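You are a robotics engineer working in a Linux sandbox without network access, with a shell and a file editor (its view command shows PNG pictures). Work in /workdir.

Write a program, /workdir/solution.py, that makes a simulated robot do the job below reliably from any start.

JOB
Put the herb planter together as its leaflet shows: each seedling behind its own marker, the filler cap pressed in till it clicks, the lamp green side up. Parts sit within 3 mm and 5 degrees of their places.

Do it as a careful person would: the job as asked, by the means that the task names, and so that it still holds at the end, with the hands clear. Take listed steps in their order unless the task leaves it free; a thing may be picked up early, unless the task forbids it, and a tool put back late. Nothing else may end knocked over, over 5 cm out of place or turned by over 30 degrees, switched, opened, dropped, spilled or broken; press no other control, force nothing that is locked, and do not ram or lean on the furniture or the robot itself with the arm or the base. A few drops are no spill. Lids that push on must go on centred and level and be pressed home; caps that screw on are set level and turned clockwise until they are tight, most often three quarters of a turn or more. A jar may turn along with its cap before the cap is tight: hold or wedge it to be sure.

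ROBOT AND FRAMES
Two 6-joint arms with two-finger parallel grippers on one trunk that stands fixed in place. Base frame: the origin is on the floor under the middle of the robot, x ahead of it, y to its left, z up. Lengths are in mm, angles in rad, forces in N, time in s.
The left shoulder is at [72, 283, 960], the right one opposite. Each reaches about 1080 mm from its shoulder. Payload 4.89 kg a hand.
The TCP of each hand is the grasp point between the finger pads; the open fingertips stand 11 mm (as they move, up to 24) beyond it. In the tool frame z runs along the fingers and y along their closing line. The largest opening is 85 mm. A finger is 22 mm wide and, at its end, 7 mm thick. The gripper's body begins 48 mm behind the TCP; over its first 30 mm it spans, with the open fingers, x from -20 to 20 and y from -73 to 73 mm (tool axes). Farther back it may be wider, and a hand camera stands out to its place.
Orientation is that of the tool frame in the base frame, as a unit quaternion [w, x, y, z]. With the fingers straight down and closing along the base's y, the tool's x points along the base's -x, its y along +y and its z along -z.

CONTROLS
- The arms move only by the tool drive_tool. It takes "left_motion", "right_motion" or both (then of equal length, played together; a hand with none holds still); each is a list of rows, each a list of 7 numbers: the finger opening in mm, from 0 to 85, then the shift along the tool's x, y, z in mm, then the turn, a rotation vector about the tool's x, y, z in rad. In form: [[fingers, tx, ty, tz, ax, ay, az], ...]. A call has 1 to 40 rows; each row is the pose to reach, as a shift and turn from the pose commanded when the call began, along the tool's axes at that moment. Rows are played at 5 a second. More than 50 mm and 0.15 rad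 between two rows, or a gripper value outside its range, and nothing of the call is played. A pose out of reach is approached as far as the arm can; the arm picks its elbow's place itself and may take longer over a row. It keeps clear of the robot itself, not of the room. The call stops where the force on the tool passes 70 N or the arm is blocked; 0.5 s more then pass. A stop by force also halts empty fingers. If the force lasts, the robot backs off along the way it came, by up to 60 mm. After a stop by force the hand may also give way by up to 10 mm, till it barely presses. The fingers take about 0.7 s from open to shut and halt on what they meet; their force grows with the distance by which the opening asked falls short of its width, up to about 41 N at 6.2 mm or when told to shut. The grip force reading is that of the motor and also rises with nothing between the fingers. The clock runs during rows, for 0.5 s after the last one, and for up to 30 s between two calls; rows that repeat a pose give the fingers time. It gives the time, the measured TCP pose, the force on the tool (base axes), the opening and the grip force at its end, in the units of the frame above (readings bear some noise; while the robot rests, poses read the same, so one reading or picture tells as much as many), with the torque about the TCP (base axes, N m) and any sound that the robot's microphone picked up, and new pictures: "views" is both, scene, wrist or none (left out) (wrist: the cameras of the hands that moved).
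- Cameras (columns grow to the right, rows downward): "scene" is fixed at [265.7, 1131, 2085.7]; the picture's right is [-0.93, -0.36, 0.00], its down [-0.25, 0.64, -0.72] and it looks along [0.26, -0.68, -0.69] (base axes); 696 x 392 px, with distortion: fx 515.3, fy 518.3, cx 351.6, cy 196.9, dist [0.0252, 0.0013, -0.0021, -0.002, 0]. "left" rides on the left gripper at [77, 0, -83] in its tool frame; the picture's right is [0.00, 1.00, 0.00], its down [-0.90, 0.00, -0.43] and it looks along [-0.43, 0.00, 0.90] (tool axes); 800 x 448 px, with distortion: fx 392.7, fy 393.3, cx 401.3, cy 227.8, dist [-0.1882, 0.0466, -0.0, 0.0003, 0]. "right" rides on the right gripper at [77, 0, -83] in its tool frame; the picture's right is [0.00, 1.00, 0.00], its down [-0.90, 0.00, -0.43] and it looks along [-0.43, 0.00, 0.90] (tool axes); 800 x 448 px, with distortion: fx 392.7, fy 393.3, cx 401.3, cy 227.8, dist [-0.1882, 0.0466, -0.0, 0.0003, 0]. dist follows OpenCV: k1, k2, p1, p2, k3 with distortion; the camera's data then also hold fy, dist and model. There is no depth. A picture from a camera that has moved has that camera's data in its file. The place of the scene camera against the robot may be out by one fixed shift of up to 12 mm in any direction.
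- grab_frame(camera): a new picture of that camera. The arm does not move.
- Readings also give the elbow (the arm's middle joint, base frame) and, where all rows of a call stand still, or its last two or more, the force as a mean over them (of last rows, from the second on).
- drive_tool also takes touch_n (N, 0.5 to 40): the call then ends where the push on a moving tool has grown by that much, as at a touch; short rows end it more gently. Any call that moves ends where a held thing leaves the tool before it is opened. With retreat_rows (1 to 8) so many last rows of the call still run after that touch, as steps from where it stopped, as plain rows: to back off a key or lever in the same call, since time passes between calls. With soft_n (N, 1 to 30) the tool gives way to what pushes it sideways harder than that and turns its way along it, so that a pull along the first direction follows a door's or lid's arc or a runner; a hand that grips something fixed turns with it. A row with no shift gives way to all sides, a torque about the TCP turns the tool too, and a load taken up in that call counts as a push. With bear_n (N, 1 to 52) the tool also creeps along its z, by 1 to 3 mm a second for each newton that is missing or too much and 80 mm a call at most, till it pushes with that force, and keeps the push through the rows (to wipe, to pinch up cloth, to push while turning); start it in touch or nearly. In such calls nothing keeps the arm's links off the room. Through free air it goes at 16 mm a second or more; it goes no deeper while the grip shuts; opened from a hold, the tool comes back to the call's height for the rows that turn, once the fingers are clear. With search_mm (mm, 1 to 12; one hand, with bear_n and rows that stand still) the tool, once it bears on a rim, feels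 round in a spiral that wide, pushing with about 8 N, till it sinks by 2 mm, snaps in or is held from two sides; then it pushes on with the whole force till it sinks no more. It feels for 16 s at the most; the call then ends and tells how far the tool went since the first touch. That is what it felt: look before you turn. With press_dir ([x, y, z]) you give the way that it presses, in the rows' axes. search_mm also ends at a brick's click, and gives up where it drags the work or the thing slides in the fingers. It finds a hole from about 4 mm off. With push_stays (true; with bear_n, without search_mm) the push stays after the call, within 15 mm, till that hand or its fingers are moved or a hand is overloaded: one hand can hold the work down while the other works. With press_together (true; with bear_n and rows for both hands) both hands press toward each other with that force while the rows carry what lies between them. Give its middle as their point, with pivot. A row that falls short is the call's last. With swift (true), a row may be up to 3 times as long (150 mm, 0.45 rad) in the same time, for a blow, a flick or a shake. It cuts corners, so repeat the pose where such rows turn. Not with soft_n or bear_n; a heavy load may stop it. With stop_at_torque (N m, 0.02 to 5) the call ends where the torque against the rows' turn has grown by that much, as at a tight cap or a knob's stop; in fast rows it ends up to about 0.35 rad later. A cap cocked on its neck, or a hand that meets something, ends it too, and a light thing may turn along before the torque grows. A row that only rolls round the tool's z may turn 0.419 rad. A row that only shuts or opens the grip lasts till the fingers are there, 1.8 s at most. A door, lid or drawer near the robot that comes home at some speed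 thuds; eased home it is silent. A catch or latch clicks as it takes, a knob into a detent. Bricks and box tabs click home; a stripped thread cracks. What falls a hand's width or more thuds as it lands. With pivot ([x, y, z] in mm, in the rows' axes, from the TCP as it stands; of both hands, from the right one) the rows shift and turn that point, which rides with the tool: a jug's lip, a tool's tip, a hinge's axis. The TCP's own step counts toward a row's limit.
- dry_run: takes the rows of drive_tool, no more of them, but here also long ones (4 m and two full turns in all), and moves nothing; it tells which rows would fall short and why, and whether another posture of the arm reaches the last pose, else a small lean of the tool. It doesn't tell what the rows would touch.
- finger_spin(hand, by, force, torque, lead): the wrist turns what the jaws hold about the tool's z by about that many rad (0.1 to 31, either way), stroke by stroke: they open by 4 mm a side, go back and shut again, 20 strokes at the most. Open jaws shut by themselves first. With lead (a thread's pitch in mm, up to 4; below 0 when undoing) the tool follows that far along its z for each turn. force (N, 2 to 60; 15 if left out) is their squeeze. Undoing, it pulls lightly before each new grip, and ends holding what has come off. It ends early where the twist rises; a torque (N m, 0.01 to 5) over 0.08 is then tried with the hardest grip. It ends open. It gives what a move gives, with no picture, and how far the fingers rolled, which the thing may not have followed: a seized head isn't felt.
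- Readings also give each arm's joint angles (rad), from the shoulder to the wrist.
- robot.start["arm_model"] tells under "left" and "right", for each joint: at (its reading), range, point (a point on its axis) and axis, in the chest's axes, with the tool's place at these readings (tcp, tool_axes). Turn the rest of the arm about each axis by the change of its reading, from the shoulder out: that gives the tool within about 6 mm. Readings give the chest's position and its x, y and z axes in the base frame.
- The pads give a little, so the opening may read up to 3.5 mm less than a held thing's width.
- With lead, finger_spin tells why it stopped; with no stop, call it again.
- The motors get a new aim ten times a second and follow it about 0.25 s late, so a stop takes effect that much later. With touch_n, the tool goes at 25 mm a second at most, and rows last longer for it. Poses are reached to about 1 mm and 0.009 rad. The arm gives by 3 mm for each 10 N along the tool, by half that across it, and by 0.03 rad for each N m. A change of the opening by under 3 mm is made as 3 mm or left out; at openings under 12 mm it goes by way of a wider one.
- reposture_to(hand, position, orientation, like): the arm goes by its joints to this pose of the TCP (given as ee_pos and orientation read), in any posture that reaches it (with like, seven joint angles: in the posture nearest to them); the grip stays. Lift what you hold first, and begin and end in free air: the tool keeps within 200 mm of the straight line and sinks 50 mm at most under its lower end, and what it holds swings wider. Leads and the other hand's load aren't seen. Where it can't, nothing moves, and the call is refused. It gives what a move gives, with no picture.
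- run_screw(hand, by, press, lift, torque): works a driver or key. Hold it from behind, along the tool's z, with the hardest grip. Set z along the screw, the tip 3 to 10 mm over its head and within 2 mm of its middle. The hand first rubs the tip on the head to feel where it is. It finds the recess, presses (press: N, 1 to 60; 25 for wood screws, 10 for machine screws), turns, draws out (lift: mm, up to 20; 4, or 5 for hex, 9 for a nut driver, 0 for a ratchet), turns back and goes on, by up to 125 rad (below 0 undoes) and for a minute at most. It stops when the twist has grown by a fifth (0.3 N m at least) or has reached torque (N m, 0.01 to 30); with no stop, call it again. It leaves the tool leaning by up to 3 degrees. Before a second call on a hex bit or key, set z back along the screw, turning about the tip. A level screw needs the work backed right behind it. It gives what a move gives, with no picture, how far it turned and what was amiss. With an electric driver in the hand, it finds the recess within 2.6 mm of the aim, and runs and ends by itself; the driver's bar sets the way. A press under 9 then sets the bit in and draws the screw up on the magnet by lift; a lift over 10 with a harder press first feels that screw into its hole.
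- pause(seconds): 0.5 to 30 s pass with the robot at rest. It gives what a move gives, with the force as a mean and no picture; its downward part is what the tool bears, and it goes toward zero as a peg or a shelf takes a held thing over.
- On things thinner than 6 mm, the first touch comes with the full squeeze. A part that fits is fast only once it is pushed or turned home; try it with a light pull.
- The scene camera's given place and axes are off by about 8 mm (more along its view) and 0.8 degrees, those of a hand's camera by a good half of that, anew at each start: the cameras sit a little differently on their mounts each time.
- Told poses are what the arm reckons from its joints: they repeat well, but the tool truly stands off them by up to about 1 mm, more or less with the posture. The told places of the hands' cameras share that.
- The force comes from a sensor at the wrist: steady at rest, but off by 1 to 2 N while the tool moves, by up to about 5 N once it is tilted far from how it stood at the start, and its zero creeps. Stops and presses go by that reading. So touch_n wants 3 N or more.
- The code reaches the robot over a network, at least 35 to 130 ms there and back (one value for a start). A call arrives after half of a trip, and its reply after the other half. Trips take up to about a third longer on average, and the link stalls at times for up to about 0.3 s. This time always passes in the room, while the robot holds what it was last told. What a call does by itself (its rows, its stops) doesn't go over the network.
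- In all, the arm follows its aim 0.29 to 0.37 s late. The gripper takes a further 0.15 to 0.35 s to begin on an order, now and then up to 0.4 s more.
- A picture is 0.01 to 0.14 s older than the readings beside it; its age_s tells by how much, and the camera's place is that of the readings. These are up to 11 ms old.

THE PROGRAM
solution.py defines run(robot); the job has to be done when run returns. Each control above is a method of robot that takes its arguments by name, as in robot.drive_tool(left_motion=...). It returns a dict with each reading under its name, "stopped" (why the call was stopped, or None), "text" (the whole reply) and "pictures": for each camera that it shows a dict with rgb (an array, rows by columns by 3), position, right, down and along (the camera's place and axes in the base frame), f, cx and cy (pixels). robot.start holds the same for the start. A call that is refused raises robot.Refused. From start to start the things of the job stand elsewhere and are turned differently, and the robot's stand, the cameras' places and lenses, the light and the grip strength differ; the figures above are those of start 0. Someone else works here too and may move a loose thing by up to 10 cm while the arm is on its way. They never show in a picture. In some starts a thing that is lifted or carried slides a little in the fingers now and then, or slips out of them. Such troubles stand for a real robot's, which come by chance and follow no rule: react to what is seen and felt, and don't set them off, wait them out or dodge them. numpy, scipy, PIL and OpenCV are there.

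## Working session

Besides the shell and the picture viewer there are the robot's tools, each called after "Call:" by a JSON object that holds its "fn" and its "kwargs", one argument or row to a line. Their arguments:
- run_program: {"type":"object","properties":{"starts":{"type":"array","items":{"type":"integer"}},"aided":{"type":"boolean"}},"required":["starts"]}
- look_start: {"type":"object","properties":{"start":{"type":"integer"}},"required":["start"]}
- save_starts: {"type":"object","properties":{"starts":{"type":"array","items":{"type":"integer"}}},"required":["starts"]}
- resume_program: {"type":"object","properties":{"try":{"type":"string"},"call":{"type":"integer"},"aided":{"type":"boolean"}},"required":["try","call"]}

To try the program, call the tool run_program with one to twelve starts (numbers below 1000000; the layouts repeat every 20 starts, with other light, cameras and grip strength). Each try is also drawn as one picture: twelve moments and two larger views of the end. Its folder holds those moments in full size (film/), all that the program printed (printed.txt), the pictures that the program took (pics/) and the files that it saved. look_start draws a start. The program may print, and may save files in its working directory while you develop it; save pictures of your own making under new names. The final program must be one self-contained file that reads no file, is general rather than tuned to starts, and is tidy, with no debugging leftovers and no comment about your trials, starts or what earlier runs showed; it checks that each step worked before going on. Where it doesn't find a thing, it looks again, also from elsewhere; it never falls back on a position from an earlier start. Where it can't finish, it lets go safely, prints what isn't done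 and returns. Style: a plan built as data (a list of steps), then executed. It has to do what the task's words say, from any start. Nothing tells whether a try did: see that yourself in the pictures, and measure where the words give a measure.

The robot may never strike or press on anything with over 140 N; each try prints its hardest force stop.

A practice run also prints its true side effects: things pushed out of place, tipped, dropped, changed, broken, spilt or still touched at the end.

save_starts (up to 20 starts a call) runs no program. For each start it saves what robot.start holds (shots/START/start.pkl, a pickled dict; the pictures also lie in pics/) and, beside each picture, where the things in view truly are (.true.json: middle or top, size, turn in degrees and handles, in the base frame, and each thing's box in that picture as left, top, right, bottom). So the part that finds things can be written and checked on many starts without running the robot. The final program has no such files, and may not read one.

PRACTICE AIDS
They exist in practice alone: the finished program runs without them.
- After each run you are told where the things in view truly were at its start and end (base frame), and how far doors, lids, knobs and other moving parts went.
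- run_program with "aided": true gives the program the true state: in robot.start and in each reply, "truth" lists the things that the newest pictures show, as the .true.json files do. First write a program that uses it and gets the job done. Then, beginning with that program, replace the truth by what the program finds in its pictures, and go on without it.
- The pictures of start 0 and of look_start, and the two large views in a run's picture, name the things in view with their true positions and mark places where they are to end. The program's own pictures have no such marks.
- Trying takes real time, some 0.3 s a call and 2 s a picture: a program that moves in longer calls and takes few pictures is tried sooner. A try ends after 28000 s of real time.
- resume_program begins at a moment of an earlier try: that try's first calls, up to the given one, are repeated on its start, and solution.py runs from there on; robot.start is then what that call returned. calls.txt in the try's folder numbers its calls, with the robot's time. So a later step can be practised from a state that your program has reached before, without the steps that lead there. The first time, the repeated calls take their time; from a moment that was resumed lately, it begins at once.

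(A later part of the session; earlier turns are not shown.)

```bash
cd /workdir; cat src/c_vision.py src/d_arms.py
```

```text
# ---------------------------------------------------------------- seeing

# Ranges of hue (degrees), saturation and brightness; a colour may have several.
COLOURS = {'blue': [(198, 230, 0.38, 1, 35, 999)], 'purple': [(243, 295, 0.2, 1, 30, 999)],
           'red': [(345, 13, 0.35, 1, 35, 999)], 'yellow': [(37, 64, 0.33, 1, 40, 999)],
           'orange': [(14, 34, 0.55, 1, 60, 999)], 'green': [(90, 142, 0.18, 1, 50, 999)],
           'wood': [(14, 48, 0.2, 0.8, 50, 999)], 'pale': [(0, 360, 0, 0.36, 60, 999)],
           'white': [(0, 360, 0, 0.12, 238, 999)], 'grey': [(0, 360, 0, 0.2, 0, 999)],
           'slate': [(195, 330, 0, 0.26, 0, 165), (0, 360, 0, 0.09, 0, 165), (0, 360, 0, 0.4, 0, 38)]}
WIDE, HIGH, FOCUS = 1020, 580, 393.0
CENTRE = np.array([WIDE / 2, HIGH / 2])
SIGHT = 580.0  # how far off a part can be made out
PLAY = 1.3     # pixels by which pictures from different postures of an arm may disagree


@lru_cache(maxsize=None)
def lens_map(f, fy, cx, cy, dist):
    told = np.array([[f, 0, cx], [0, fy, cy], [0, 0, 1]])
    ideal = np.array([[FOCUS, 0, CENTRE[0]], [0, FOCUS, CENTRE[1]], [0, 0, 1]])
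    return cv2.initUndistortRectifyMap(told, np.array(dist), None, ideal, (WIDE, HIGH), cv2.CV_32FC1)


class View:
    """A hand camera's picture without distortion, and where it was taken."""

    def __init__(self, picture, arm):
        self.arm = arm
        u, v = lens_map(picture['f'], picture['fy'], picture['cx'], picture['cy'], tuple(picture['dist']))
        rgb = np.ascontiguousarray(picture['rgb'])
        straight = cv2.remap(rgb, u, v, cv2.INTER_CUBIC, borderMode=cv2.BORDER_REPLICATE)
        self.smooth = cv2.GaussianBlur(straight.astype(np.float32), (0, 0), 0.7)
        a, _, b = np.linalg.svd(np.column_stack([picture[k] for k in ('right', 'down', 'along')]))
        self.tool = pose(a @ b @ LENS[:3, :3].T, arm.at[:3, 3])
        self.opening = arm.width
        self.load = [Thing(arm.load.kind, self.tool @ arm.hold)] if arm.load else []
        self.free = ((u > 3) & (u < rgb.shape[1] - 4) & (v > 3) & (v < rgb.shape[0] - 4)).astype(np.uint8)
        self.free[[0, -1]] = self.free[:, [0, -1]] = 0
        self.cache = {}

    @property
    def eye(self):
        return self.tool @ LENS @ self.arm.mount

    def in_tool_frame(self):
        """The same picture, with places told from the tool."""
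        view = copy(self)
        view.tool, view.load = np.eye(4), []
        return view

    def project(self, points):
        local = carry(inverse(self.eye), points)
        return CENTRE + FOCUS * local[..., :2] / np.maximum(local[..., 2:], 1)

    def shows(self, points, things=()):
        """Which points lie in the picture, hidden neither by the fingers, their load nor things."""
        seen = lookup(self.free, self.project(points)) > 0
        eye, tool = self.eye[:3, 3], inverse(self.tool)
        start, end = carry(tool, eye), carry(tool, points)
        for low, high in finger_boxes(self.opening):
            with np.errstate(divide='ignore', invalid='ignore'):
                a, b = (np.subtract(low, 0.7) - start) / (end - start), (np.add(high, 0.7) - start) / (end - start)
            seen &= np.minimum(a, b).max(axis=-1) > np.minimum(np.maximum(a, b).min(axis=-1), 1)
        for group, stride in ((things, 2.5), (self.load, 6)):
            sight = points[:, None] + unit(eye - points)[:, None] * stride * np.arange(1, 44)[:, None]
            for thing in group:
                near = thing.distance(sight[:, 21]) < 22 * stride
                seen[near] &= thing.distance(sight[near], opaque=True).min(axis=1, initial=0) > -0.8
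        return seen

    def beside_fingers(self):
        if 'beside' not in self.cache:
            mask = self.free.copy()
            for box in finger_boxes(self.opening):
                corners = self.project(carry(self.tool, box_points(*box, 200)))
                cv2.fillConvexPoly(mask, cv2.convexHull(np.clip(corners, -4000, 4000).astype(np.int32)), 0)
            self.cache['beside'] = mask
        return self.cache['beside']

    def coloured(self, name):
        if name not in self.cache:
            balanced = cv2.GaussianBlur(self.smooth * self.arm.balance.astype(np.float32), (0, 0), 0.8)
            hue, saturation, value = cv2.split(cv2.cvtColor(balanced, cv2.COLOR_RGB2HSV))
            self.cache[name] = np.any([((hue - first) % 360 <= ((last - first) % 360 or 360))
                                       & (saturation >= dull) & (saturation <= vivid)
                                       & (value >= dark) & (value <= bright)
                                       for first, last, dull, vivid, dark, bright in COLOURS[name]], axis=0)
        return self.cache[name]

    def telling(self, name):
        """The pixels that speak for or against a colour; those washed out by glare do not."""
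        if ('telling', name) not in self.cache:
            glare = cv2.blur(self.coloured('white').astype(np.float32), (31, 31)) > 0.15
            self.cache['telling', name] = self.coloured(name) | ~(glare & self.coloured('grey'))
        return self.cache['telling', name]

    def covers(self, points):
        """Whether any of the points lies in the picture, near enough to make out a part."""
        near = np.linalg.norm(points - self.eye[:3, 3], axis=1) < SIGHT
        return (near & (lookup(self.free, self.project(points)) > 0)).any()

    def grain(self, coarse):
        """The edges' directions as doubled angles, in a picture so many times coarser."""
        if coarse not in self.cache:
            light = np.log(cv2.GaussianBlur(self.smooth, (0, 0), 0.6 * coarse) + 25)
            gx, gy = cv2.Sobel(light, -1, 1, 0) / 8, cv2.Sobel(light, -1, 0, 1) / 8
            field = np.mean((gx + 1j * gy) ** 2, axis=2)
            field = field / (abs(field) + (0.03 / coarse) ** 2) * self.beside_fingers()
            spread = [cv2.GaussianBlur(part.astype(np.float32), (0, 0), 1.2 * coarse)
                      for part in (field.real, field.imag)]
            self.cache[coarse] = (spread[0] + 1j * spread[1])[::coarse, ::coarse].astype(np.complex64)
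        return self.cache[coarse]


def lookup(image, pixels):
    high, wide = image.shape
    u = np.clip(pixels[..., 0] + 0.5, 0, wide - 1).astype(np.int32)
    v = np.clip(pixels[..., 1] + 0.5, 0, high - 1).astype(np.int32)
    return image.ravel()[v * wide + u]


def placed_edges(view, shape, at):
    points, along, out, weight, fall = shape.edges(carry(inverse(at), view.eye[:3, 3]))
    return carry(at, points), along @ at[:3, :3].T, out @ at[:3, :3].T, weight, fall


def colour_share(view, shape, at, shifts, things=None):
    """For each shift of a pose: how many of its patches have their colour, and how many show."""
    right, shown = np.zeros(len(shifts)), np.zeros(len(shifts))
    for name, points, normals in shape.patches:
        points = carry(at, points)
        points = points[dot(unit(view.eye[:3, 3] - points), normals @ at[:3, :3].T) > 0.15]
        if things is not None:
            points = points[view.shows(points, things)]
        pixels = view.project(points + shifts[:, None])
        free = lookup(view.telling(name), pixels) * (lookup(view.beside_fingers(), pixels) if things is None else 1)
        right += (lookup(view.coloured(name), pixels) * free).sum(axis=1)
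        shown += free.sum(axis=1)
    return right, shown


def likeness(views, shape, at, shifts, step):
    """A rough score for each shift of a pose, good to about step mm."""
    right, shown = np.sum([colour_share(view, shape, at, shifts) for view in views], axis=0)
    colours = (right + 0.2) / (shown + 1) if shape.patches else np.ones(len(shifts))
    worth = colours > 0.4
    total, count = np.zeros(worth.sum()), np.zeros(worth.sum())
    for view in views if worth.any() else ():
        points, along, _, weight, _ = placed_edges(view, shape, at)
        some = slice(None, None, 1 + len(points) // 90)
        points, along, weight = points[some], along[some], weight[some]
        way = (view.project(points + along) - view.project(points)) @ [1, 1j]
        normal = -np.conj(way ** 2) / (abs(way) ** 2 + 1e-9)
        coarse = int(np.clip(round(step * FOCUS / apart(view.eye, at) / 3.5), 1, 4))
        pixels = view.project(points + shifts[worth, None])
        total += (lookup(view.grain(coarse), pixels / coarse) * normal).real @ weight
        count += (lookup(view.beside_fingers(), pixels) + 0.5 / len(views)) @ weight
    scores = np.zeros(len(shifts))
    scores[worth] = total / (count + 1e-6) * np.sqrt(colours[worth])
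    return scores


def find_edges(view, shape, at, things, span):
    """Looks across each model edge for the picture's edge, up to span pixels away."""
    found = placed_edges(view, shape, at)
    seen = view.shows(found[0], things)
    points, along, out, weight, fall = (column[seen] for column in found)
    pixels = view.project(points)
    way = unit(view.project(points + 0.3 * along) - pixels)
    normal = way[:, ::-1] * [-1, 1]
    normal *= np.where(dot(normal, view.project(points + 0.3 * out) - pixels) < 0, -1, 1)[:, None]
    if not len(points):
        return points, normal, pixels, weight, weight
    across = np.arange(-span - 1.5, span + 1.6, 0.5)
    lines = pixels[:, None] + normal[:, None] * across[:, None]
    profile = sum(cv2.remap(view.smooth, (lines + k * way[:, None]).astype(np.float32), None, cv2.INTER_CUBIC,
                            borderMode=cv2.BORDER_REPLICATE) for k in (-1.5, 0, 1.5)) / 3
    slope, across = profile[:, 2:] - profile[:, :-2], across[2:-2]
    steep = np.sqrt(np.mean(slope ** 2, axis=2)) * (fall[:, None] * slope.sum(axis=2) <= 0)
    before, here, after = steep[:, :-2], steep[:, 1:-1], steep[:, 2:]
    peaks = np.sqrt(here) * (here >= before) * (here > after) * np.exp(-0.5 * (across / span) ** 2)
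    best = np.arange(len(points)), peaks.argmax(axis=1)
    a, b, c = before[best], here[best], after[best]
    offset = across[best[1]] + np.clip(0.25 * (a - c) / np.minimum(a - 2 * b + c, -1e-6), -0.25, 0.25)
    clear = (peaks[best] > 0) * np.clip((b - 1.5) / (2 + 0.05 * profile.mean(axis=(1, 2))), 0, 1)
    return points, normal, pixels + normal * offset[:, None], weight, clear


Fit = namedtuple('Fit', 'at edges colours count mount')


def fit(views, kind, guess, freedom, things=(), reach=3.0, frame=None, calibrate=False):
    """Moves a pose till the model's edges lie on the pictures' edges.

    freedom holds the likely errors (three turns, three shifts) about the axes of frame.
    With calibrate the camera's seat on the hand is fitted as well. The result tells the
    share of the edges in view that were met, that of the colours, and how much was in view.
    """
    frame = pose(at=guess[:3, 3]) if frame is None else frame
    arm, mount = views[0].arm, views[0].arm.mount
    scale = np.r_[np.radians(freedom[:3]), freedom[3:], np.array([0.01] * 3 + [5] * 3) * calibrate]
    shape, state, at = SHAPES[kind], np.zeros(12), guess
    for share in (1, 0.7, 0.45, 0.25, 0.1, 0):
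        spans = [max(2.0, share * reach * FOCUS / apart(view.eye, at)) for view in views]
        found = [find_edges(view, shape, at, [Thing(kind, at), *things], span) for view, span in zip(views, spans)]
        local = [carry(inverse(at), edges[0]) for edges in found]
        for _ in range(4):
            normal_matrix, gradient, misses = np.eye(12), state.copy(), []
            for view, span, points, (_, normal, target, weight, clear) in zip(views, spans, local, found):
                points, eye = carry(at, points), view.eye
                seen = carry(inverse(eye), points)
                miss = dot(view.project(points) - target, normal)
                pull = np.c_[normal, -dot(normal, seen[:, :2]) / seen[:, 2]] * FOCUS / seen[:, 2:]
                base_pull = pull @ eye[:3, :3].T
                rows = np.c_[np.cross(points - frame[:3, 3], base_pull) @ frame[:3, :3],
                             base_pull @ frame[:3, :3], -np.cross(seen, pull), -pull] * scale
                trust = weight * clear / (1 + (miss / (0.25 * span)) ** 2) / (0.4 * span) ** 2
                normal_matrix += rows.T @ (rows * trust[:, None])
                gradient += rows.T @ (trust * miss)
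                if len(views) > 2:
                    rows = normal * trust[:, None]
                    miss -= normal @ np.clip(np.linalg.solve(rows.T @ normal + np.eye(2), rows.T @ miss), -PLAY, PLAY)
                misses.append(miss * min(1.0, apart(eye, at) / 200))
            state -= np.linalg.solve(normal_matrix, gradient)
            move = state * scale
            at = frame @ shift(*move[3:6]) @ twist(move[:3]) @ inverse(frame) @ guess
            if calibrate:
                arm.mount = mount @ shift(*move[9:]) @ twist(move[6:9])
    weight, clear = (np.concatenate([edges[k] for edges in found]) for k in (3, 4))
    met = (abs(np.concatenate(misses)) < 0.9) * np.minimum(2 * clear, 1)
    right, shown = np.sum([colour_share(view, shape, at, np.zeros((1, 3)), list(things)) for view in views],
                          axis=0)[:, 0]
    fitted, arm.mount = arm.mount, mount
    if shape.rounded:
        at = pose((swing(guess[:3, 2], at[:3, 2]) @ guess)[:3, :3], at[:3, 3])
    return Fit(at, weight @ met / (weight.sum() + 3), (right + 0.7) / (shown + 1), weight.sum(), fitted)


def search(views, shape, stances, low, high, step, most=8):
    """The likeliest poses of a shape, each one of the stances moved within a rectangle."""
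    tile = step * 20
    hits = []
    for x, y in product(np.arange(low[0], high[0], tile), np.arange(low[1], high[1], tile)):
        grid = np.meshgrid(np.arange(x, min(x + tile, high[0]), step),
                           np.arange(y, min(y + tile, high[1]), step), [0])
        places = np.stack(grid, -1).reshape(-1, 3)
        middle = places.mean(axis=0)
        near = [view for view in views if view.covers(carry(shift(*middle) @ stances[0], shape.skin))]
        if shape.patches:
            name, points, _ = shape.patches[0]
            spread = (places[::3, None] + carry(stances[0], points[::2])).reshape(-1, 3)
            if not any(lookup(view.coloured(name) & (view.free > 0), view.project(spread)).mean() > 0.004
                       for view in near):
                continue
        for stance in stances if near else ():
            scores = likeness(near, shape, shift(*middle) @ stance, places - middle, step)
            hits.append((scores.max(), shift(*places[scores.argmax()]) @ stance))
    best = []
    for score, at in sorted(hits, key=lambda hit: -hit[0]):
        if score < 0.1 or len(best) == most:
            break
        if all(apart(at, other) > 14 or turned(at, other) > 40 for other in best):
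            best.append(at)
    return best

# ---------------------------------------------------------------- the arms

OPEN = 85.0
Posture = namedtuple('Posture', 'slack roll pan aslant bones')


class Arm:
    """One arm with its hand, its camera and what it holds."""

    def __init__(self, robot, side):
        self.robot, self.side = robot, side
        self.sign = 1 if side == 'left' else -1
        self.shoulder = np.array([60.0, 420.0 * self.sign, 960.0])
        self.mount, self.balance = np.eye(4), np.ones(3)
        self.calibrated = False
        self.opening = OPEN
        self.grip = None     # the grip in use, from the approach till the hand is clear again
        self.load = None     # the thing in the hand
        self.gripped = None  # its pose in the tool's frame as it was taken
        self.hold = None     # that pose as it was last seen
        self.setbacks = 0    # troubles since it was taken
        self.misses = 0      # how many of them were failures to get it in
        self.sounds = ''     # what was heard since then
        self.read(robot.start)
        self.aim = self.at

    def read(self, reply):
        w, x, y, z = reply[f'{self.side}_orientation']
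        self.at = pose(Rotation.from_quat([x, y, z, w]).as_matrix(), reply[f'{self.side}_ee_pos'])
        self.width = reply[f'{self.side}_grip_width']
        self.pressure = reply[f'{self.side}_finger_force']
        self.sounds += str(reply.get('heard') or '')
        self.reply = reply
        if self.load:
            self.load.at = self.at @ self.hold

    @property
    def pinches(self):
        """Whether the jaws, at rest, bear on something."""
        return self.width > self.opening + 1.5 or self.opening > 0 and self.pressure > 0.6

    def posture(self, tool):
        """The reach left at a pose, the turns of the last and the first joint, how far the tool
        leans out of the arm's plane, and points in the links."""
        along = tool[:3, 2]
        wrist = tool[:3, 3] - 242 * along
        x, y, _ = wrist - self.shoulder
        pan = np.arctan2(y, x) + self.sign * np.arcsin(134 / max(np.hypot(x, y), 135))
        left = np.array([-np.sin(pan), np.cos(pan), 0])
        pivot = unit(np.cross(along, left))
        knee = wrist - 100 * pivot
        end = knee + 134 * self.sign * left
        span, line = np.linalg.norm(end - self.shoulder), unit(end - self.shoulder)
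        near = (span ** 2 + 425 ** 2 - 392 ** 2) / (2 * span)
        elbow = self.shoulder + near * line + np.sqrt(max(425 ** 2 - near ** 2, 0)) * np.cross(line, left)
        roll = np.arctan2(-tool[:3, 0] @ np.cross(pivot, along), -tool[:3, 0] @ pivot)
        bones = [a + np.arange(count)[:, None] / count * (b - a) for a, b, count in (
            (wrist + 50 * along, wrist, 1), (wrist, knee, 3), (knee, end, 3), (end, elbow, 9))]
        return Posture(817 - span, np.degrees(roll), np.degrees(pan), 90 - angle(along, left), np.vstack(bones))

    def reaches(self, tool, spare=4):
        if angle(tool[:3, 2], -Z) > 80 - spare:
            return False
        posture = self.posture(tool)
        return spare <= posture.slack < 520 and abs(posture.roll) < 170 - spare and abs(posture.aslant) < 62 - spare

    def drawn_in(self, tool, by=0):
        """A pose moved toward the shoulder by so much, or as far as it takes to reach it."""
        toward = unit((self.shoulder - tool[:3, 3]) * [1, 1, 0])
        while by < 400 and self.posture(shift(*toward * by) @ tool).slack < 4:
            by += 8
        return shift(*toward * by) @ tool

    def bearing(self, tool):
        """A pose's place, its turn about the upright as the last joint is wound, and its lean after that."""
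        level, posture = swing(tool[:3, 2], -Z) @ tool, self.posture(tool)
        yaw = np.degrees(np.arctan2(-level[1, 0], -level[0, 0]))
        yaw += 360 * round((posture.pan + posture.roll - yaw) / 360)
        return np.r_[tool[:3, 3], yaw, rotvec(turn(Z, -yaw) @ tool @ inverse(DOWN))]

    def line(self, start, goal, stride, swivel=6, eased=False):
        """Poses on the way to a goal; what hangs upright at both ends stays upright."""
        a, b = self.bearing(start), self.bearing(goal)
        turning = abs(b[3] - a[3]) + np.degrees(np.linalg.norm(b[4:] - a[4:]))
        steps = max(apart(start, goal) / stride, turning / swivel, 0.1) * (1.5 if eased else 1)
        shares = np.linspace(0, 1, int(np.ceil(steps)) + 1)[1:]
        if eased:
            shares = shares ** 2 * (3 - 2 * shares)
        return [shift(*c[:3]) @ turn(Z, c[3]) @ twist(c[4:]) @ DOWN for c in a + shares[:, None] * (b - a)]

    def drive(self, poses, views='none', first_opening=None, **guards):
        """Plays poses as rows. Tells why it was stopped, if it was."""
        while poses:
            count = min([40] + [k for k, tool in enumerate(poses) if k and turned(self.aim, tool) > 150])
            played, poses = poses[:count], poses[count:]
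            steps = [inverse(self.aim) @ tool for tool in played]
            rows = [[float(value) for value in (self.opening, *step[:3, 3], *rotvec(step))] for step in steps]
            rows[0][0] = first_opening or rows[0][0]
            try:
                self.read(self.robot.drive_tool(**{f'{self.side}_motion': rows},
                                                views='none' if poses else views, **guards))
            except self.robot.Refused as refusal:
                raise Trouble(f'a move of the {self.side} arm was refused: {refusal}') from None
            astray = apart(played[-1], self.at) > 4 or turned(played[-1], self.at) > 2
            self.aim = self.at if astray or self.reply['stopped'] else played[-1]
            if self.reply['stopped']:
                return self.reply['stopped']
        return None

    def move(self, *goals, look=False):
        """Goes through free air by straight lines, and takes a picture at the end if asked."""
        for corners in (goals, goals[-1:]):
            poses = [self.aim]
            for goal in corners:
                poses += self.line(poses[-1], goal, 35 if self.load else 45, eased=True)
            stopped = self.drive(poses[1:] + poses[-1:], views='wrist' if look else 'none')
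            if stopped:
                raise Trouble(f'the {self.side} arm was {stopped}')
            if self.aim is not self.at:
                break
        if apart(self.at, goals[-1]) > 8:
            raise Trouble(f'the {self.side} arm fell short')
        if len(poses) > 3:
            self.aim = shift(*0.6 * (self.at[:3, 3] - self.aim[:3, 3])) @ self.aim
        return View(self.reply['pictures'][self.side], self) if look else None

    def look(self):
        """A picture from where it is, once the fingers are at rest."""
        self.fingers(self.opening)
        return View(self.robot.grab_frame(camera=self.side)['pictures'][self.side], self)

    def trim(self, goal, within=0.25):
        """Goes to a pose close by, making up for what the arm lags behind its aim."""
        for _ in range(3):
            self.move(shift(*self.aim[:3, 3] - self.at[:3, 3]) @ goal)
            if apart(self.at, goal) < within:
                break

    def feel(self, way, stride, force=5):
        """Goes straight by so much, or till it touches something. Tells why it stopped, if it did."""
        start, was = self.aim, self.at[:3, 3]
        stopped = self.drive(self.line(start, shift(*way) @ start, stride), touch_n=force)
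        if touched(stopped):
            self.aim = shift(*unit(way) * (unit(way) @ (self.at[:3, 3] - was))) @ start
        return stopped

    def push(self, force, **search):
        """Presses straight down on what it touches."""
        self.drive([self.aim] * 6, bear_n=force, press_dir=[float(-v) for v in self.aim[2, :3]], **search)
        self.aim = self.at

    def fingers(self, opening):
        self.opening = opening
        for _ in range(3):
            if not self.drive([self.aim] * 4):
                break

    def pinch(self, opening):
        """Shuts on a soft part. The jaws halt a little short and would make up for that with a jerk,
        so once they are there, no more is asked of them than they have done."""
        self.opening = opening + 0.7
        self.drive([self.aim] * 2, first_opening=opening)
        self.fingers(self.width)


def touched(stopped):
    return 'as was asked' in (stopped or '')
```

```bash
cd /workdir; cat src/a_geometry.py src/b_shapes.py
```

```text
"""Puts the herb planter together as its leaflet shows.

Parts are found by fitting edge models to the hand cameras' pictures, grips and
routes are chosen against a model of the hand and the table top, and each step
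of PLAN is looked at before the next one begins. Lengths are in mm, forces in N,
angles in degrees unless a name says otherwise; poses are 4 x 4 matrices.
"""
from collections import Counter, namedtuple
from copy import copy
from functools import lru_cache
from itertools import product

import cv2
import numpy as np
from scipy.spatial.transform import Rotation

# ---------------------------------------------------------------- geometry

X, Y, Z = np.eye(3)


class Trouble(Exception):
    """A step did not go as planned."""


def pose(axes=np.eye(3), at=(0, 0, 0)):
    made = np.eye(4)
    made[:3, :3], made[:3, 3] = axes, at
    return made


def shift(x=0.0, y=0.0, z=0.0):
    return pose(at=(x, y, z))


def twist(radians):
    """The pose that turns by a rotation vector."""
    return pose(cv2.Rodrigues(np.asarray(radians, float))[0])


def turn(axis, degrees):
    return twist(axis * np.radians(degrees))


def inverse(frame):
    return np.linalg.inv(frame)


def carry(frame, points):
    return np.asarray(points) @ frame[:3, :3].T + frame[:3, 3]


def unit(vectors):
    return vectors / (np.linalg.norm(vectors, axis=-1, keepdims=True) + 1e-12)


def dot(a, b):
    return np.sum(a * b, axis=-1)


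def rotvec(frame):
    return Rotation.from_matrix(frame[:3, :3]).as_rotvec()


def angle(a, b):
    return np.degrees(np.arccos(np.clip(unit(a) @ unit(b), -1, 1)))


def apart(a, b):
    return np.linalg.norm(a[:3, 3] - b[:3, 3])


def turned(a, b):
    return np.degrees(np.linalg.norm(rotvec(inverse(a) @ b)))


def about(point, rotation):
    """The motion that turns about a point."""
    return shift(*point) @ rotation @ shift(*-np.asarray(point))


def swing(a, b):
    """The shortest turn from one direction to another."""
    axis = np.cross(a, b)
    return turn(unit(axis) if np.linalg.norm(axis) > 1e-9 else X, angle(a, b))


def levelled(frame):
    return pose((swing(frame[:3, 2], Z) @ frame)[:3, :3], frame[:3, 3])


def circle(x, y, radius, count):
    """Points of a circle with their outward normals."""
    around = (np.arange(count) + 0.5) * 2 * np.pi / count
    normals = np.c_[np.cos(around), np.sin(around), np.zeros(count)]
    return np.array([x, y, 0]) + radius * normals, normals


def oblong(x, y, length, width, corner, step):
    """Points of a rectangle's straight sides with their outward normals."""
    points, normals = [], []
    for normal, out, run in ((X, length, width), (-X, length, width),
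                             (Y, width, length), (-Y, width, length)):
        half = run / 2 - corner
        for along in np.linspace(-half, half, max(1, int(2 * half / step)) + 2)[1:-1]:
            points.append([x, y, 0] + normal * out / 2 + np.cross(Z, normal) * along)
            normals.append(normal)
    return np.array(points), np.array(normals)


def hole(outline):
    return outline[0], -outline[1]


def box_points(low, high, step):
    """Points on the faces of a box."""
    counts = [int(np.ceil((b - a) / step)) + 1 for a, b in zip(low, high)]
    grid = np.stack(np.meshgrid(*map(np.linspace, low, high, counts)), -1).reshape(-1, 3)
    return grid[(np.isclose(grid, low) | np.isclose(grid, high)).any(axis=1)]


# ---------------------------------------------------------------- the parts

class Shape:
    """A part's edges, colours and bulk. The origin is the middle of its top, z is up."""

    def __init__(self, height, stands, socket=0, lies=(), edgewise=(), rounded=False, half_turn=False):
        self.height = height
        self.stands = stands        # heights of its foot over the table, as it is laid out
        self.socket = socket        # how far its holder on a board comes up its side
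        self.lies = lies            # how far its z may lean, about its x, once it has fallen
        self.edgewise = edgewise    # how far about its y, if it has come to rest on an edge
        self.rounded = rounded      # the same all round its z
        self.half_turn = half_turn  # the same after half a turn about its z
        self.creases = np.zeros((0, 17))
        self.limbs = np.zeros((0, 3))
        self.patches = []
        self.solids = []
        self.leafy = False          # its last solid is foliage, which hides little
        self.skin = np.zeros((0, 3))

    def crease(self, points, along, face, other, out, weight, fall):
        """Edges between two faces; weight counts where both show, fall is 1 if it darkens outward."""
        columns = [np.broadcast_to(c, (len(points), 3)) for c in (points, along, face, other, out)]
        rows = np.column_stack(columns + [np.full(len(points), v) for v in (weight, fall)])
        self.creases = np.vstack([self.creases, rows])

    def rim(self, outline, z, face=Z, weight=0.5, fall=0):
        points, normals = outline
        self.crease(points + z * Z, np.cross(Z, normals), face, normals, normals, weight, fall)

    def paint(self, outline, z, face=None, fall=0):
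        points, normals = outline
        face, out = (normals, -Z) if face is None else (face, normals)
        self.crease(points + z * Z, np.cross(Z, normals), face, face, out, 1, fall)

    def corners(self, length, width, heights):
        for a in (-1, 1):
            for b in (-1, 1):
                points = np.array([[a * length / 2, b * width / 2, z] for z in heights])
                self.crease(points, Z, b * Y, a * X, a * X, 0, 0)

    def block(self, length, width, top, foot, x=0, y=0, corner=0, taper=0):
        self.solids.append((x, y, length / 2, width / 2, corner, top, foot, taper))
        points = box_points((x - length / 2, y - width / 2, foot),
                            (x + length / 2, y + width / 2, top), max(9, length / 14))
        self.skin = np.vstack([self.skin, points])

    def rod(self, radius, top, foot, foot_radius=None, x=0, y=0, step=None):
        """A cylinder or cone; with step its outline is looked for in pictures too."""
        taper = 0 if foot_radius is None else (radius - foot_radius) / (top - foot)
        self.solids.append((x, y, radius, radius, radius, top, foot, taper))
        for z in np.linspace(top, foot, int((top - foot) / 12) + 2):
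            ring = circle(x, y, radius - taper * (top - z), 10)[0] + z * Z
            self.skin = np.vstack([self.skin, ring])
        if step:
            z = np.arange(top - step / 2, foot, -step)
            rows = np.c_[z, radius - taper * (top - z), np.full(len(z), taper)]
            self.limbs = np.vstack([self.limbs, rows])

    def colour(self, name, points, normals):
        self.patches.append((name, np.asarray(points, float),
                             np.broadcast_to(normals, np.shape(points))))

    def resting(self, lean, yaw):
        """Its pose with its middle over the origin and its lowest point at height zero."""
        at = turn(Z, yaw) @ lean @ shift(z=self.height / 2)
        return shift(z=-carry(at, self.skin)[:, 2].min()) @ at

    def distance(self, points, within, opaque=False):
        """How far points lie outside the part; beyond within, it is at least what is told."""
        rough = np.maximum(self.skin.min(axis=0) - points, points - self.skin.max(axis=0)).max(axis=-1)
        close = rough < within
        if close.any():
            px, py, pz = points[close].T
            solids = self.solids[:-1] if opaque and self.leafy else self.solids
            x, y, half_x, half_y, corner, top, foot, taper = np.array(solids).T[..., None]
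            a, b = abs(px - x) - half_x + corner, abs(py - y) - half_y + corner
            side = np.hypot(np.maximum(a, 0), np.maximum(b, 0)) + np.minimum(np.maximum(a, b), 0)
            side += taper * (top - np.clip(pz, foot, top)) - corner
            ends = np.maximum(pz - top, foot - pz)
            outside = np.hypot(np.maximum(side, 0), np.maximum(ends, 0))
            rough[close] = (outside + np.minimum(np.maximum(side, ends), 0)).min(axis=0)
        return rough

    def edges(self, eye):
        """Edge points that face an eye: place, direction, outward way, weight and fall."""
        points, along, face, other, out = (self.creases[:, k:k + 3] for k in range(0, 15, 3))
        sight = unit(eye - points)
        a, b = dot(sight, face), dot(sight, other)
        most, least = np.maximum(a, b), np.minimum(a, b)
        weight = np.where(least < 0, most > 0, (least > 0.3) * self.creases[:, 15])
        rows = [np.column_stack([points, along, out, weight, self.creases[:, 16]])]
        z, radius, taper = self.limbs.T
        cosine = (radius + taper * (eye[2] - z)) / max(np.hypot(*eye[:2]), 1e-6)
        for way in (-1, 1):
            around = np.arctan2(eye[1], eye[0]) + way * np.arccos(np.clip(cosine, -1, 1))
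            out = np.c_[np.cos(around), np.sin(around), 0 * z]
            rows.append(np.column_stack([out * radius[:, None] + z[:, None] * Z,
                                         unit(Z + out * taper[:, None]), out,
                                         abs(cosine) < 0.95, 0 * z]))
        rows = np.vstack(rows)
        rows = rows[rows[:, 9] > 0]
        return rows[:, :3], rows[:, 3:6], rows[:, 6:9], rows[:, 9], rows[:, 10]


BOARD = 8.0
CUP_PITCH, CUP_ROW, SLOT_ROW, POST_SPAN = 72.0, 12.0, -40.0, 131.0
FLOAT_AT, CAP_AT = (-120.0, -32.0), (121.0, -31.0)


def trough_shape():
    shape = Shape(75, [0])
    shape.rim(oblong(0, 0, 300.2, 119.9, 16, 9), -0.9, weight=0, fall=1)
    shape.rim(hole(oblong(0, 0, 290.5, 110.3, 16, 12)), -0.9, weight=0, fall=1)
    for side in (-1, 1):
        shape.rim(hole(circle(side * POST_SPAN, CUP_ROW, 7.2, 20)), -0.7, weight=0, fall=1)
        shape.rim(circle(side * POST_SPAN, CUP_ROW, 12.8, 16), -0.7, weight=0, fall=1)
        shape.rod(12.5, 0, -75, x=side * POST_SPAN, y=CUP_ROW)
        shape.block(300, 4, 0, -75, y=side * 58)
        shape.block(4, 120, 0, -75, x=side * 148)
    shape.rim(hole(circle(*FLOAT_AT, 14.15, 24)), -35.5, weight=0, fall=1)
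    shape.rim(circle(*FLOAT_AT, 17.7, 24), -35.5, weight=0, fall=1)
    shape.rod(17.5, -35.5, -75, x=FLOAT_AT[0], y=FLOAT_AT[1])
    shape.block(300, 120, -70, -75)
    shape.colour('pale', oblong(0, 0, 270, 90, 0, 40)[0], Z)
    return shape


def deck_shape():
    shape = Shape(16, [14])
    outline = oblong(0, 0, 300, 120, 16, 8)
    shape.rim(outline, 0, weight=0)
    shape.rim(outline, -10, face=-Z, weight=0)
    holes = [circle(*FLOAT_AT, 8.27, 14), circle(*CAP_AT, 13.77, 20)]
    holes += [circle(side * POST_SPAN, CUP_ROW, 7.9, 14) for side in (-1, 1)]
    for column in (-CUP_PITCH, 0, CUP_PITCH):
        holes += [circle(column, CUP_ROW, 23.58, 28), oblong(column, SLOT_ROW, 12.76, 4.76, 0.8, 1.8)]
    for outline in holes:
        shape.rim(hole(outline), 0, fall=1)
    shape.block(300, 120, 0, -10, corner=14)
    shape.block(290, 110, -10, -16)
    shape.colour('wood', oblong(0, 0, 280, 105, 0, 35)[0], Z)
    return shape


def lamp_shape():
    shape = Shape(16, [20], half_turn=True)
    outline = oblong(0, 0, 292, 36, 13, 7)
    shape.rim(outline, 0, weight=0, fall=1)
    shape.rim(outline, -16, face=-Z, weight=0)
    shape.paint(oblong(0, 0, 160.6, 21.6, 0, 3), 0, face=Z, fall=-1)
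    for side in (-1, 1):
        shape.rim(hole(circle(side * POST_SPAN, 0, 5.1, 14)), 0, fall=1)
    shape.block(292, 36, 0, -16, corner=13)
    shape.colour('green', oblong(0, 0, 140, 10, 0, 20)[0], Z)
    return shape


def float_shape():
    shape = Shape(106, [BOARD, 0], socket=10, lies=(94,), rounded=True)
    shape.rod(3, 0, -5, 6)
    shape.rod(6, -5, -68, step=3)
    shape.rod(6, -68, -75, 13)
    shape.rod(13, -75, -106, step=3)
    shape.rim(circle(0, 0, 3, 8), 0, weight=0)
    shape.paint(circle(0, 0, 6, 12), -68)
    shape.rim(circle(0, 0, 13, 20), -75, weight=0.3)
    shape.rim(circle(0, 0, 13, 20), -105, face=-Z, weight=0)
    points, normals = circle(0, 0, 4, 5)
    for z in (-15, -30, -45, -60):
        shape.colour('orange', points + z * Z, normals)
    shape.colour('pale', 2.5 * points - 82 * Z, normals)
    return shape


def post_shape():
    shape = Shape(199, [BOARD], socket=26, lies=(90,), rounded=True)
    shape.rod(2, 0, -5, 4.4)
    shape.rod(4.4, -5, -19, step=3)
    shape.rod(7, -19, -199, step=4)
    shape.rim(circle(0, 0, 7, 14), -19)
    shape.rim(circle(0, 0, 7, 40), -197, face=-Z, weight=0)
    return shape


def cup_shape():
    shape = Shape(55, [BOARD, 0], socket=8, lies=(77, 180), rounded=True)
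    shape.rod(28, 0, -10, step=3.3)
    shape.rod(22.7, -10, -55, 17.5, step=5)
    shape.rim(circle(0, 0, 28, 36), 0)
    shape.rim(hole(circle(0, 0, 20.5, 30)), 0, weight=0.7)
    shape.rim(circle(0, 0, 28, 36), -10, face=-Z, weight=0)
    shape.rim(circle(0, 0, 17.5, 20), -55, face=-Z, weight=0.3)
    points, normals = circle(0, 0, 27, 12)
    shape.colour('slate', points - 5 * Z, normals)
    shape.colour('slate', points * 0.9, Z)
    return shape


def seedling_shape(band):
    shape = Shape(68, [BOARD, 0], socket=14, lies=(85,), rounded=True)
    shape.rod(17.5, 0, -22, step=2.5)
    shape.rod(17, -22, -68, 13, step=6)
    shape.rod(20, 42, 8, 9)
    shape.leafy = True
    shape.rim(circle(0, 0, 17.5, 30), 0, weight=1)
    shape.paint(circle(0, 0, 17.5, 30), -22)
    points, normals = circle(0, 0, 17.5, 16)
    for z in (-5, -17):
        shape.colour(band, points + z * Z, normals)
    return shape


def marker_shape(tint):
    shape = Shape(50, [10], socket=22, lies=(90,), edgewise=(55, 90, 180), half_turn=True)
    shape.block(38, 3, 0, -26)
    shape.block(12, 3, -26, -44)
    shape.block(4, 3, -44, -50)
    points, normals = oblong(0, 0, 38, 3, 0.4, 0.7)
    kept = (normals[:, 0] != 0) | (np.arange(len(points)) % 3 == 0)
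    shape.rim((points[kept], normals[kept]), 0, weight=0.3)
    kept &= abs(points[:, 0]) > 7
    shape.rim((points[kept], normals[kept]), -26, face=-Z, weight=0)
    shape.corners(38, 3, np.arange(-2, -25, -2.5))
    shape.corners(12, 3, np.arange(-28, -44, -2))
    shape.rim(oblong(0, 0, 4, 3, 0.4, 0.5), -50, face=-Z, weight=0)
    for side in (-1, 1):
        shape.colour(tint, [[x, 1.5 * side, z] for x in (-14, -5, 5, 14) for z in (-4, -22)], side * Y)
    shape.colour(tint, [[x, 0, 0] for x in (-14, -5, 5, 14)], Z)
    return shape


def cap_shape():
    shape = Shape(19, [BOARD, 0], socket=6, lies=(180, 90), rounded=True)
    shape.rod(16, 0, -2, 18)
    shape.rod(18, -2, -12.5, step=3)
    shape.rod(13.5, -12.5, -19)
    shape.rim(circle(0, 0, 16, 36), 0)
    shape.rim(circle(0, 0, 18, 36), -12.5, face=-Z, weight=0)
    shape.colour('blue', circle(0, 0, 12, 8)[0], Z)
    shape.colour('blue', circle(0, 0, 16, 8)[0] - 12.5 * Z, -Z)
    points, normals = circle(0, 0, 18, 8)
    shape.colour('blue', points - 7 * Z, normals)
    return shape


def leaflet_shape():
    """The standing leaflet, from the middle of its lower edge; it leans back along y."""
    shape = Shape(0, [0])
    lean = turn(X, 60)
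    points, normals = oblong(0, 155, 425, 310, 0, 14)
    face, out = lean[:3, 2], normals @ lean[:3, :3].T
    shape.crease(carry(lean, points), np.cross(face, out), face, face, out, 1, 0)
    for z in range(0, 270, 30):
        shape.block(425, 200 - 0.58 * z, z + 30, z, y=100 + 0.29 * z)
    shape.colour('pale', carry(lean, oblong(0, 155, 410, 295, 0, 50)[0]), face)
    return shape


def holder_shape():
    """What a part stands in on its board."""
    shape = Shape(30, [], rounded=True)
    shape.rod(19, 0, -30)
    return shape


HERBS = {'sage': 'purple', 'dill': 'yellow', 'mint': 'red'}
SHAPES = {'trough': trough_shape(), 'deck': deck_shape(), 'lamp': lamp_shape(),
          'float': float_shape(), 'post': post_shape(), 'cup': cup_shape(), 'cap': cap_shape(),
          'leaflet': leaflet_shape(), 'holder': holder_shape(),
          **{f'{herb} seedling': seedling_shape(tint) for herb, tint in HERBS.items()},
          **{f'{herb} marker': marker_shape(tint) for herb, tint in HERBS.items()}}


class Thing:
    """A part on the table: what it is and where it was last seen."""

    def __init__(self, kind, at=None):
        self.kind, self.shape, self.at = kind, SHAPES[kind], at
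        self.family = kind.split()[-1]
        self.home = None       # where it was last picked up
        self.stand = None      # where it stood in its holder
        self.fitted = False    # it is a part of the planter now
        self.doubtful = False  # it has to be looked for before anything else is done

    def distance(self, points, within=0, opaque=False):
        return self.shape.distance(carry(inverse(self.at), points), within, opaque)

    @property
    def middle(self):
        return self.at[:3, 3] - self.at[:3, 2] * self.shape.height / 2

    @property
    def skin(self):
        return carry(self.at, self.shape.skin)


# ---------------------------------------------------------------- the hand

DOWN = pose(np.diag([-1.0, 1.0, -1.0]))
LENS = shift(76.8, 0, -83) @ turn(Y, -25.48) @ turn(Z, 90)
HAND_BODY = [((-20, -38, -78), (20, 38, -48)), ((-38, -40, -150), (38, 40, -78)),
             ((55, -24, -128), (103, 24, -74)), ((-58, -24, -110), (-28, 24, -74))]


def fingertip(opening):
    """How far the fingertips stand beyond the TCP."""
    return np.sqrt(57 ** 2 - (opening / 2 - 5.3) ** 2) - 32.3


def finger_boxes(opening):
    """Both fingers as boxes, the pads and their backs first."""
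    tip, inner = fingertip(opening), opening / 2
    one = [((-11, inner, tip - 38), (11, inner + 7, tip)),
           ((-7.5, inner + 7, tip - 38), (7.5, inner + 13, tip - 7)),
           ((-14, inner + 4, tip - 58), (14, inner + 24, tip - 38)),
           ((-18, inner * 0.8 + 4, tip - 72), (18, inner * 0.8 + 37, tip - 54)),
           ((-18, 8, -80), (18, inner * 0.4 + 58, tip - 70))]
    return [box for a, b in one for box in ((a, b), ((a[0], -b[1], a[2]), (b[0], -a[1], b[2])))]


@lru_cache(maxsize=None)
def hand_points(opening):
    """Points on the pads, on the fingers' links and on the hand's body."""
    boxes = finger_boxes(opening)
    return [np.vstack([box_points(*box, step) for box in group])
            for group, step in ((boxes[:4], 7.5), (boxes[4:], 14), (HAND_BODY, 16))]
```

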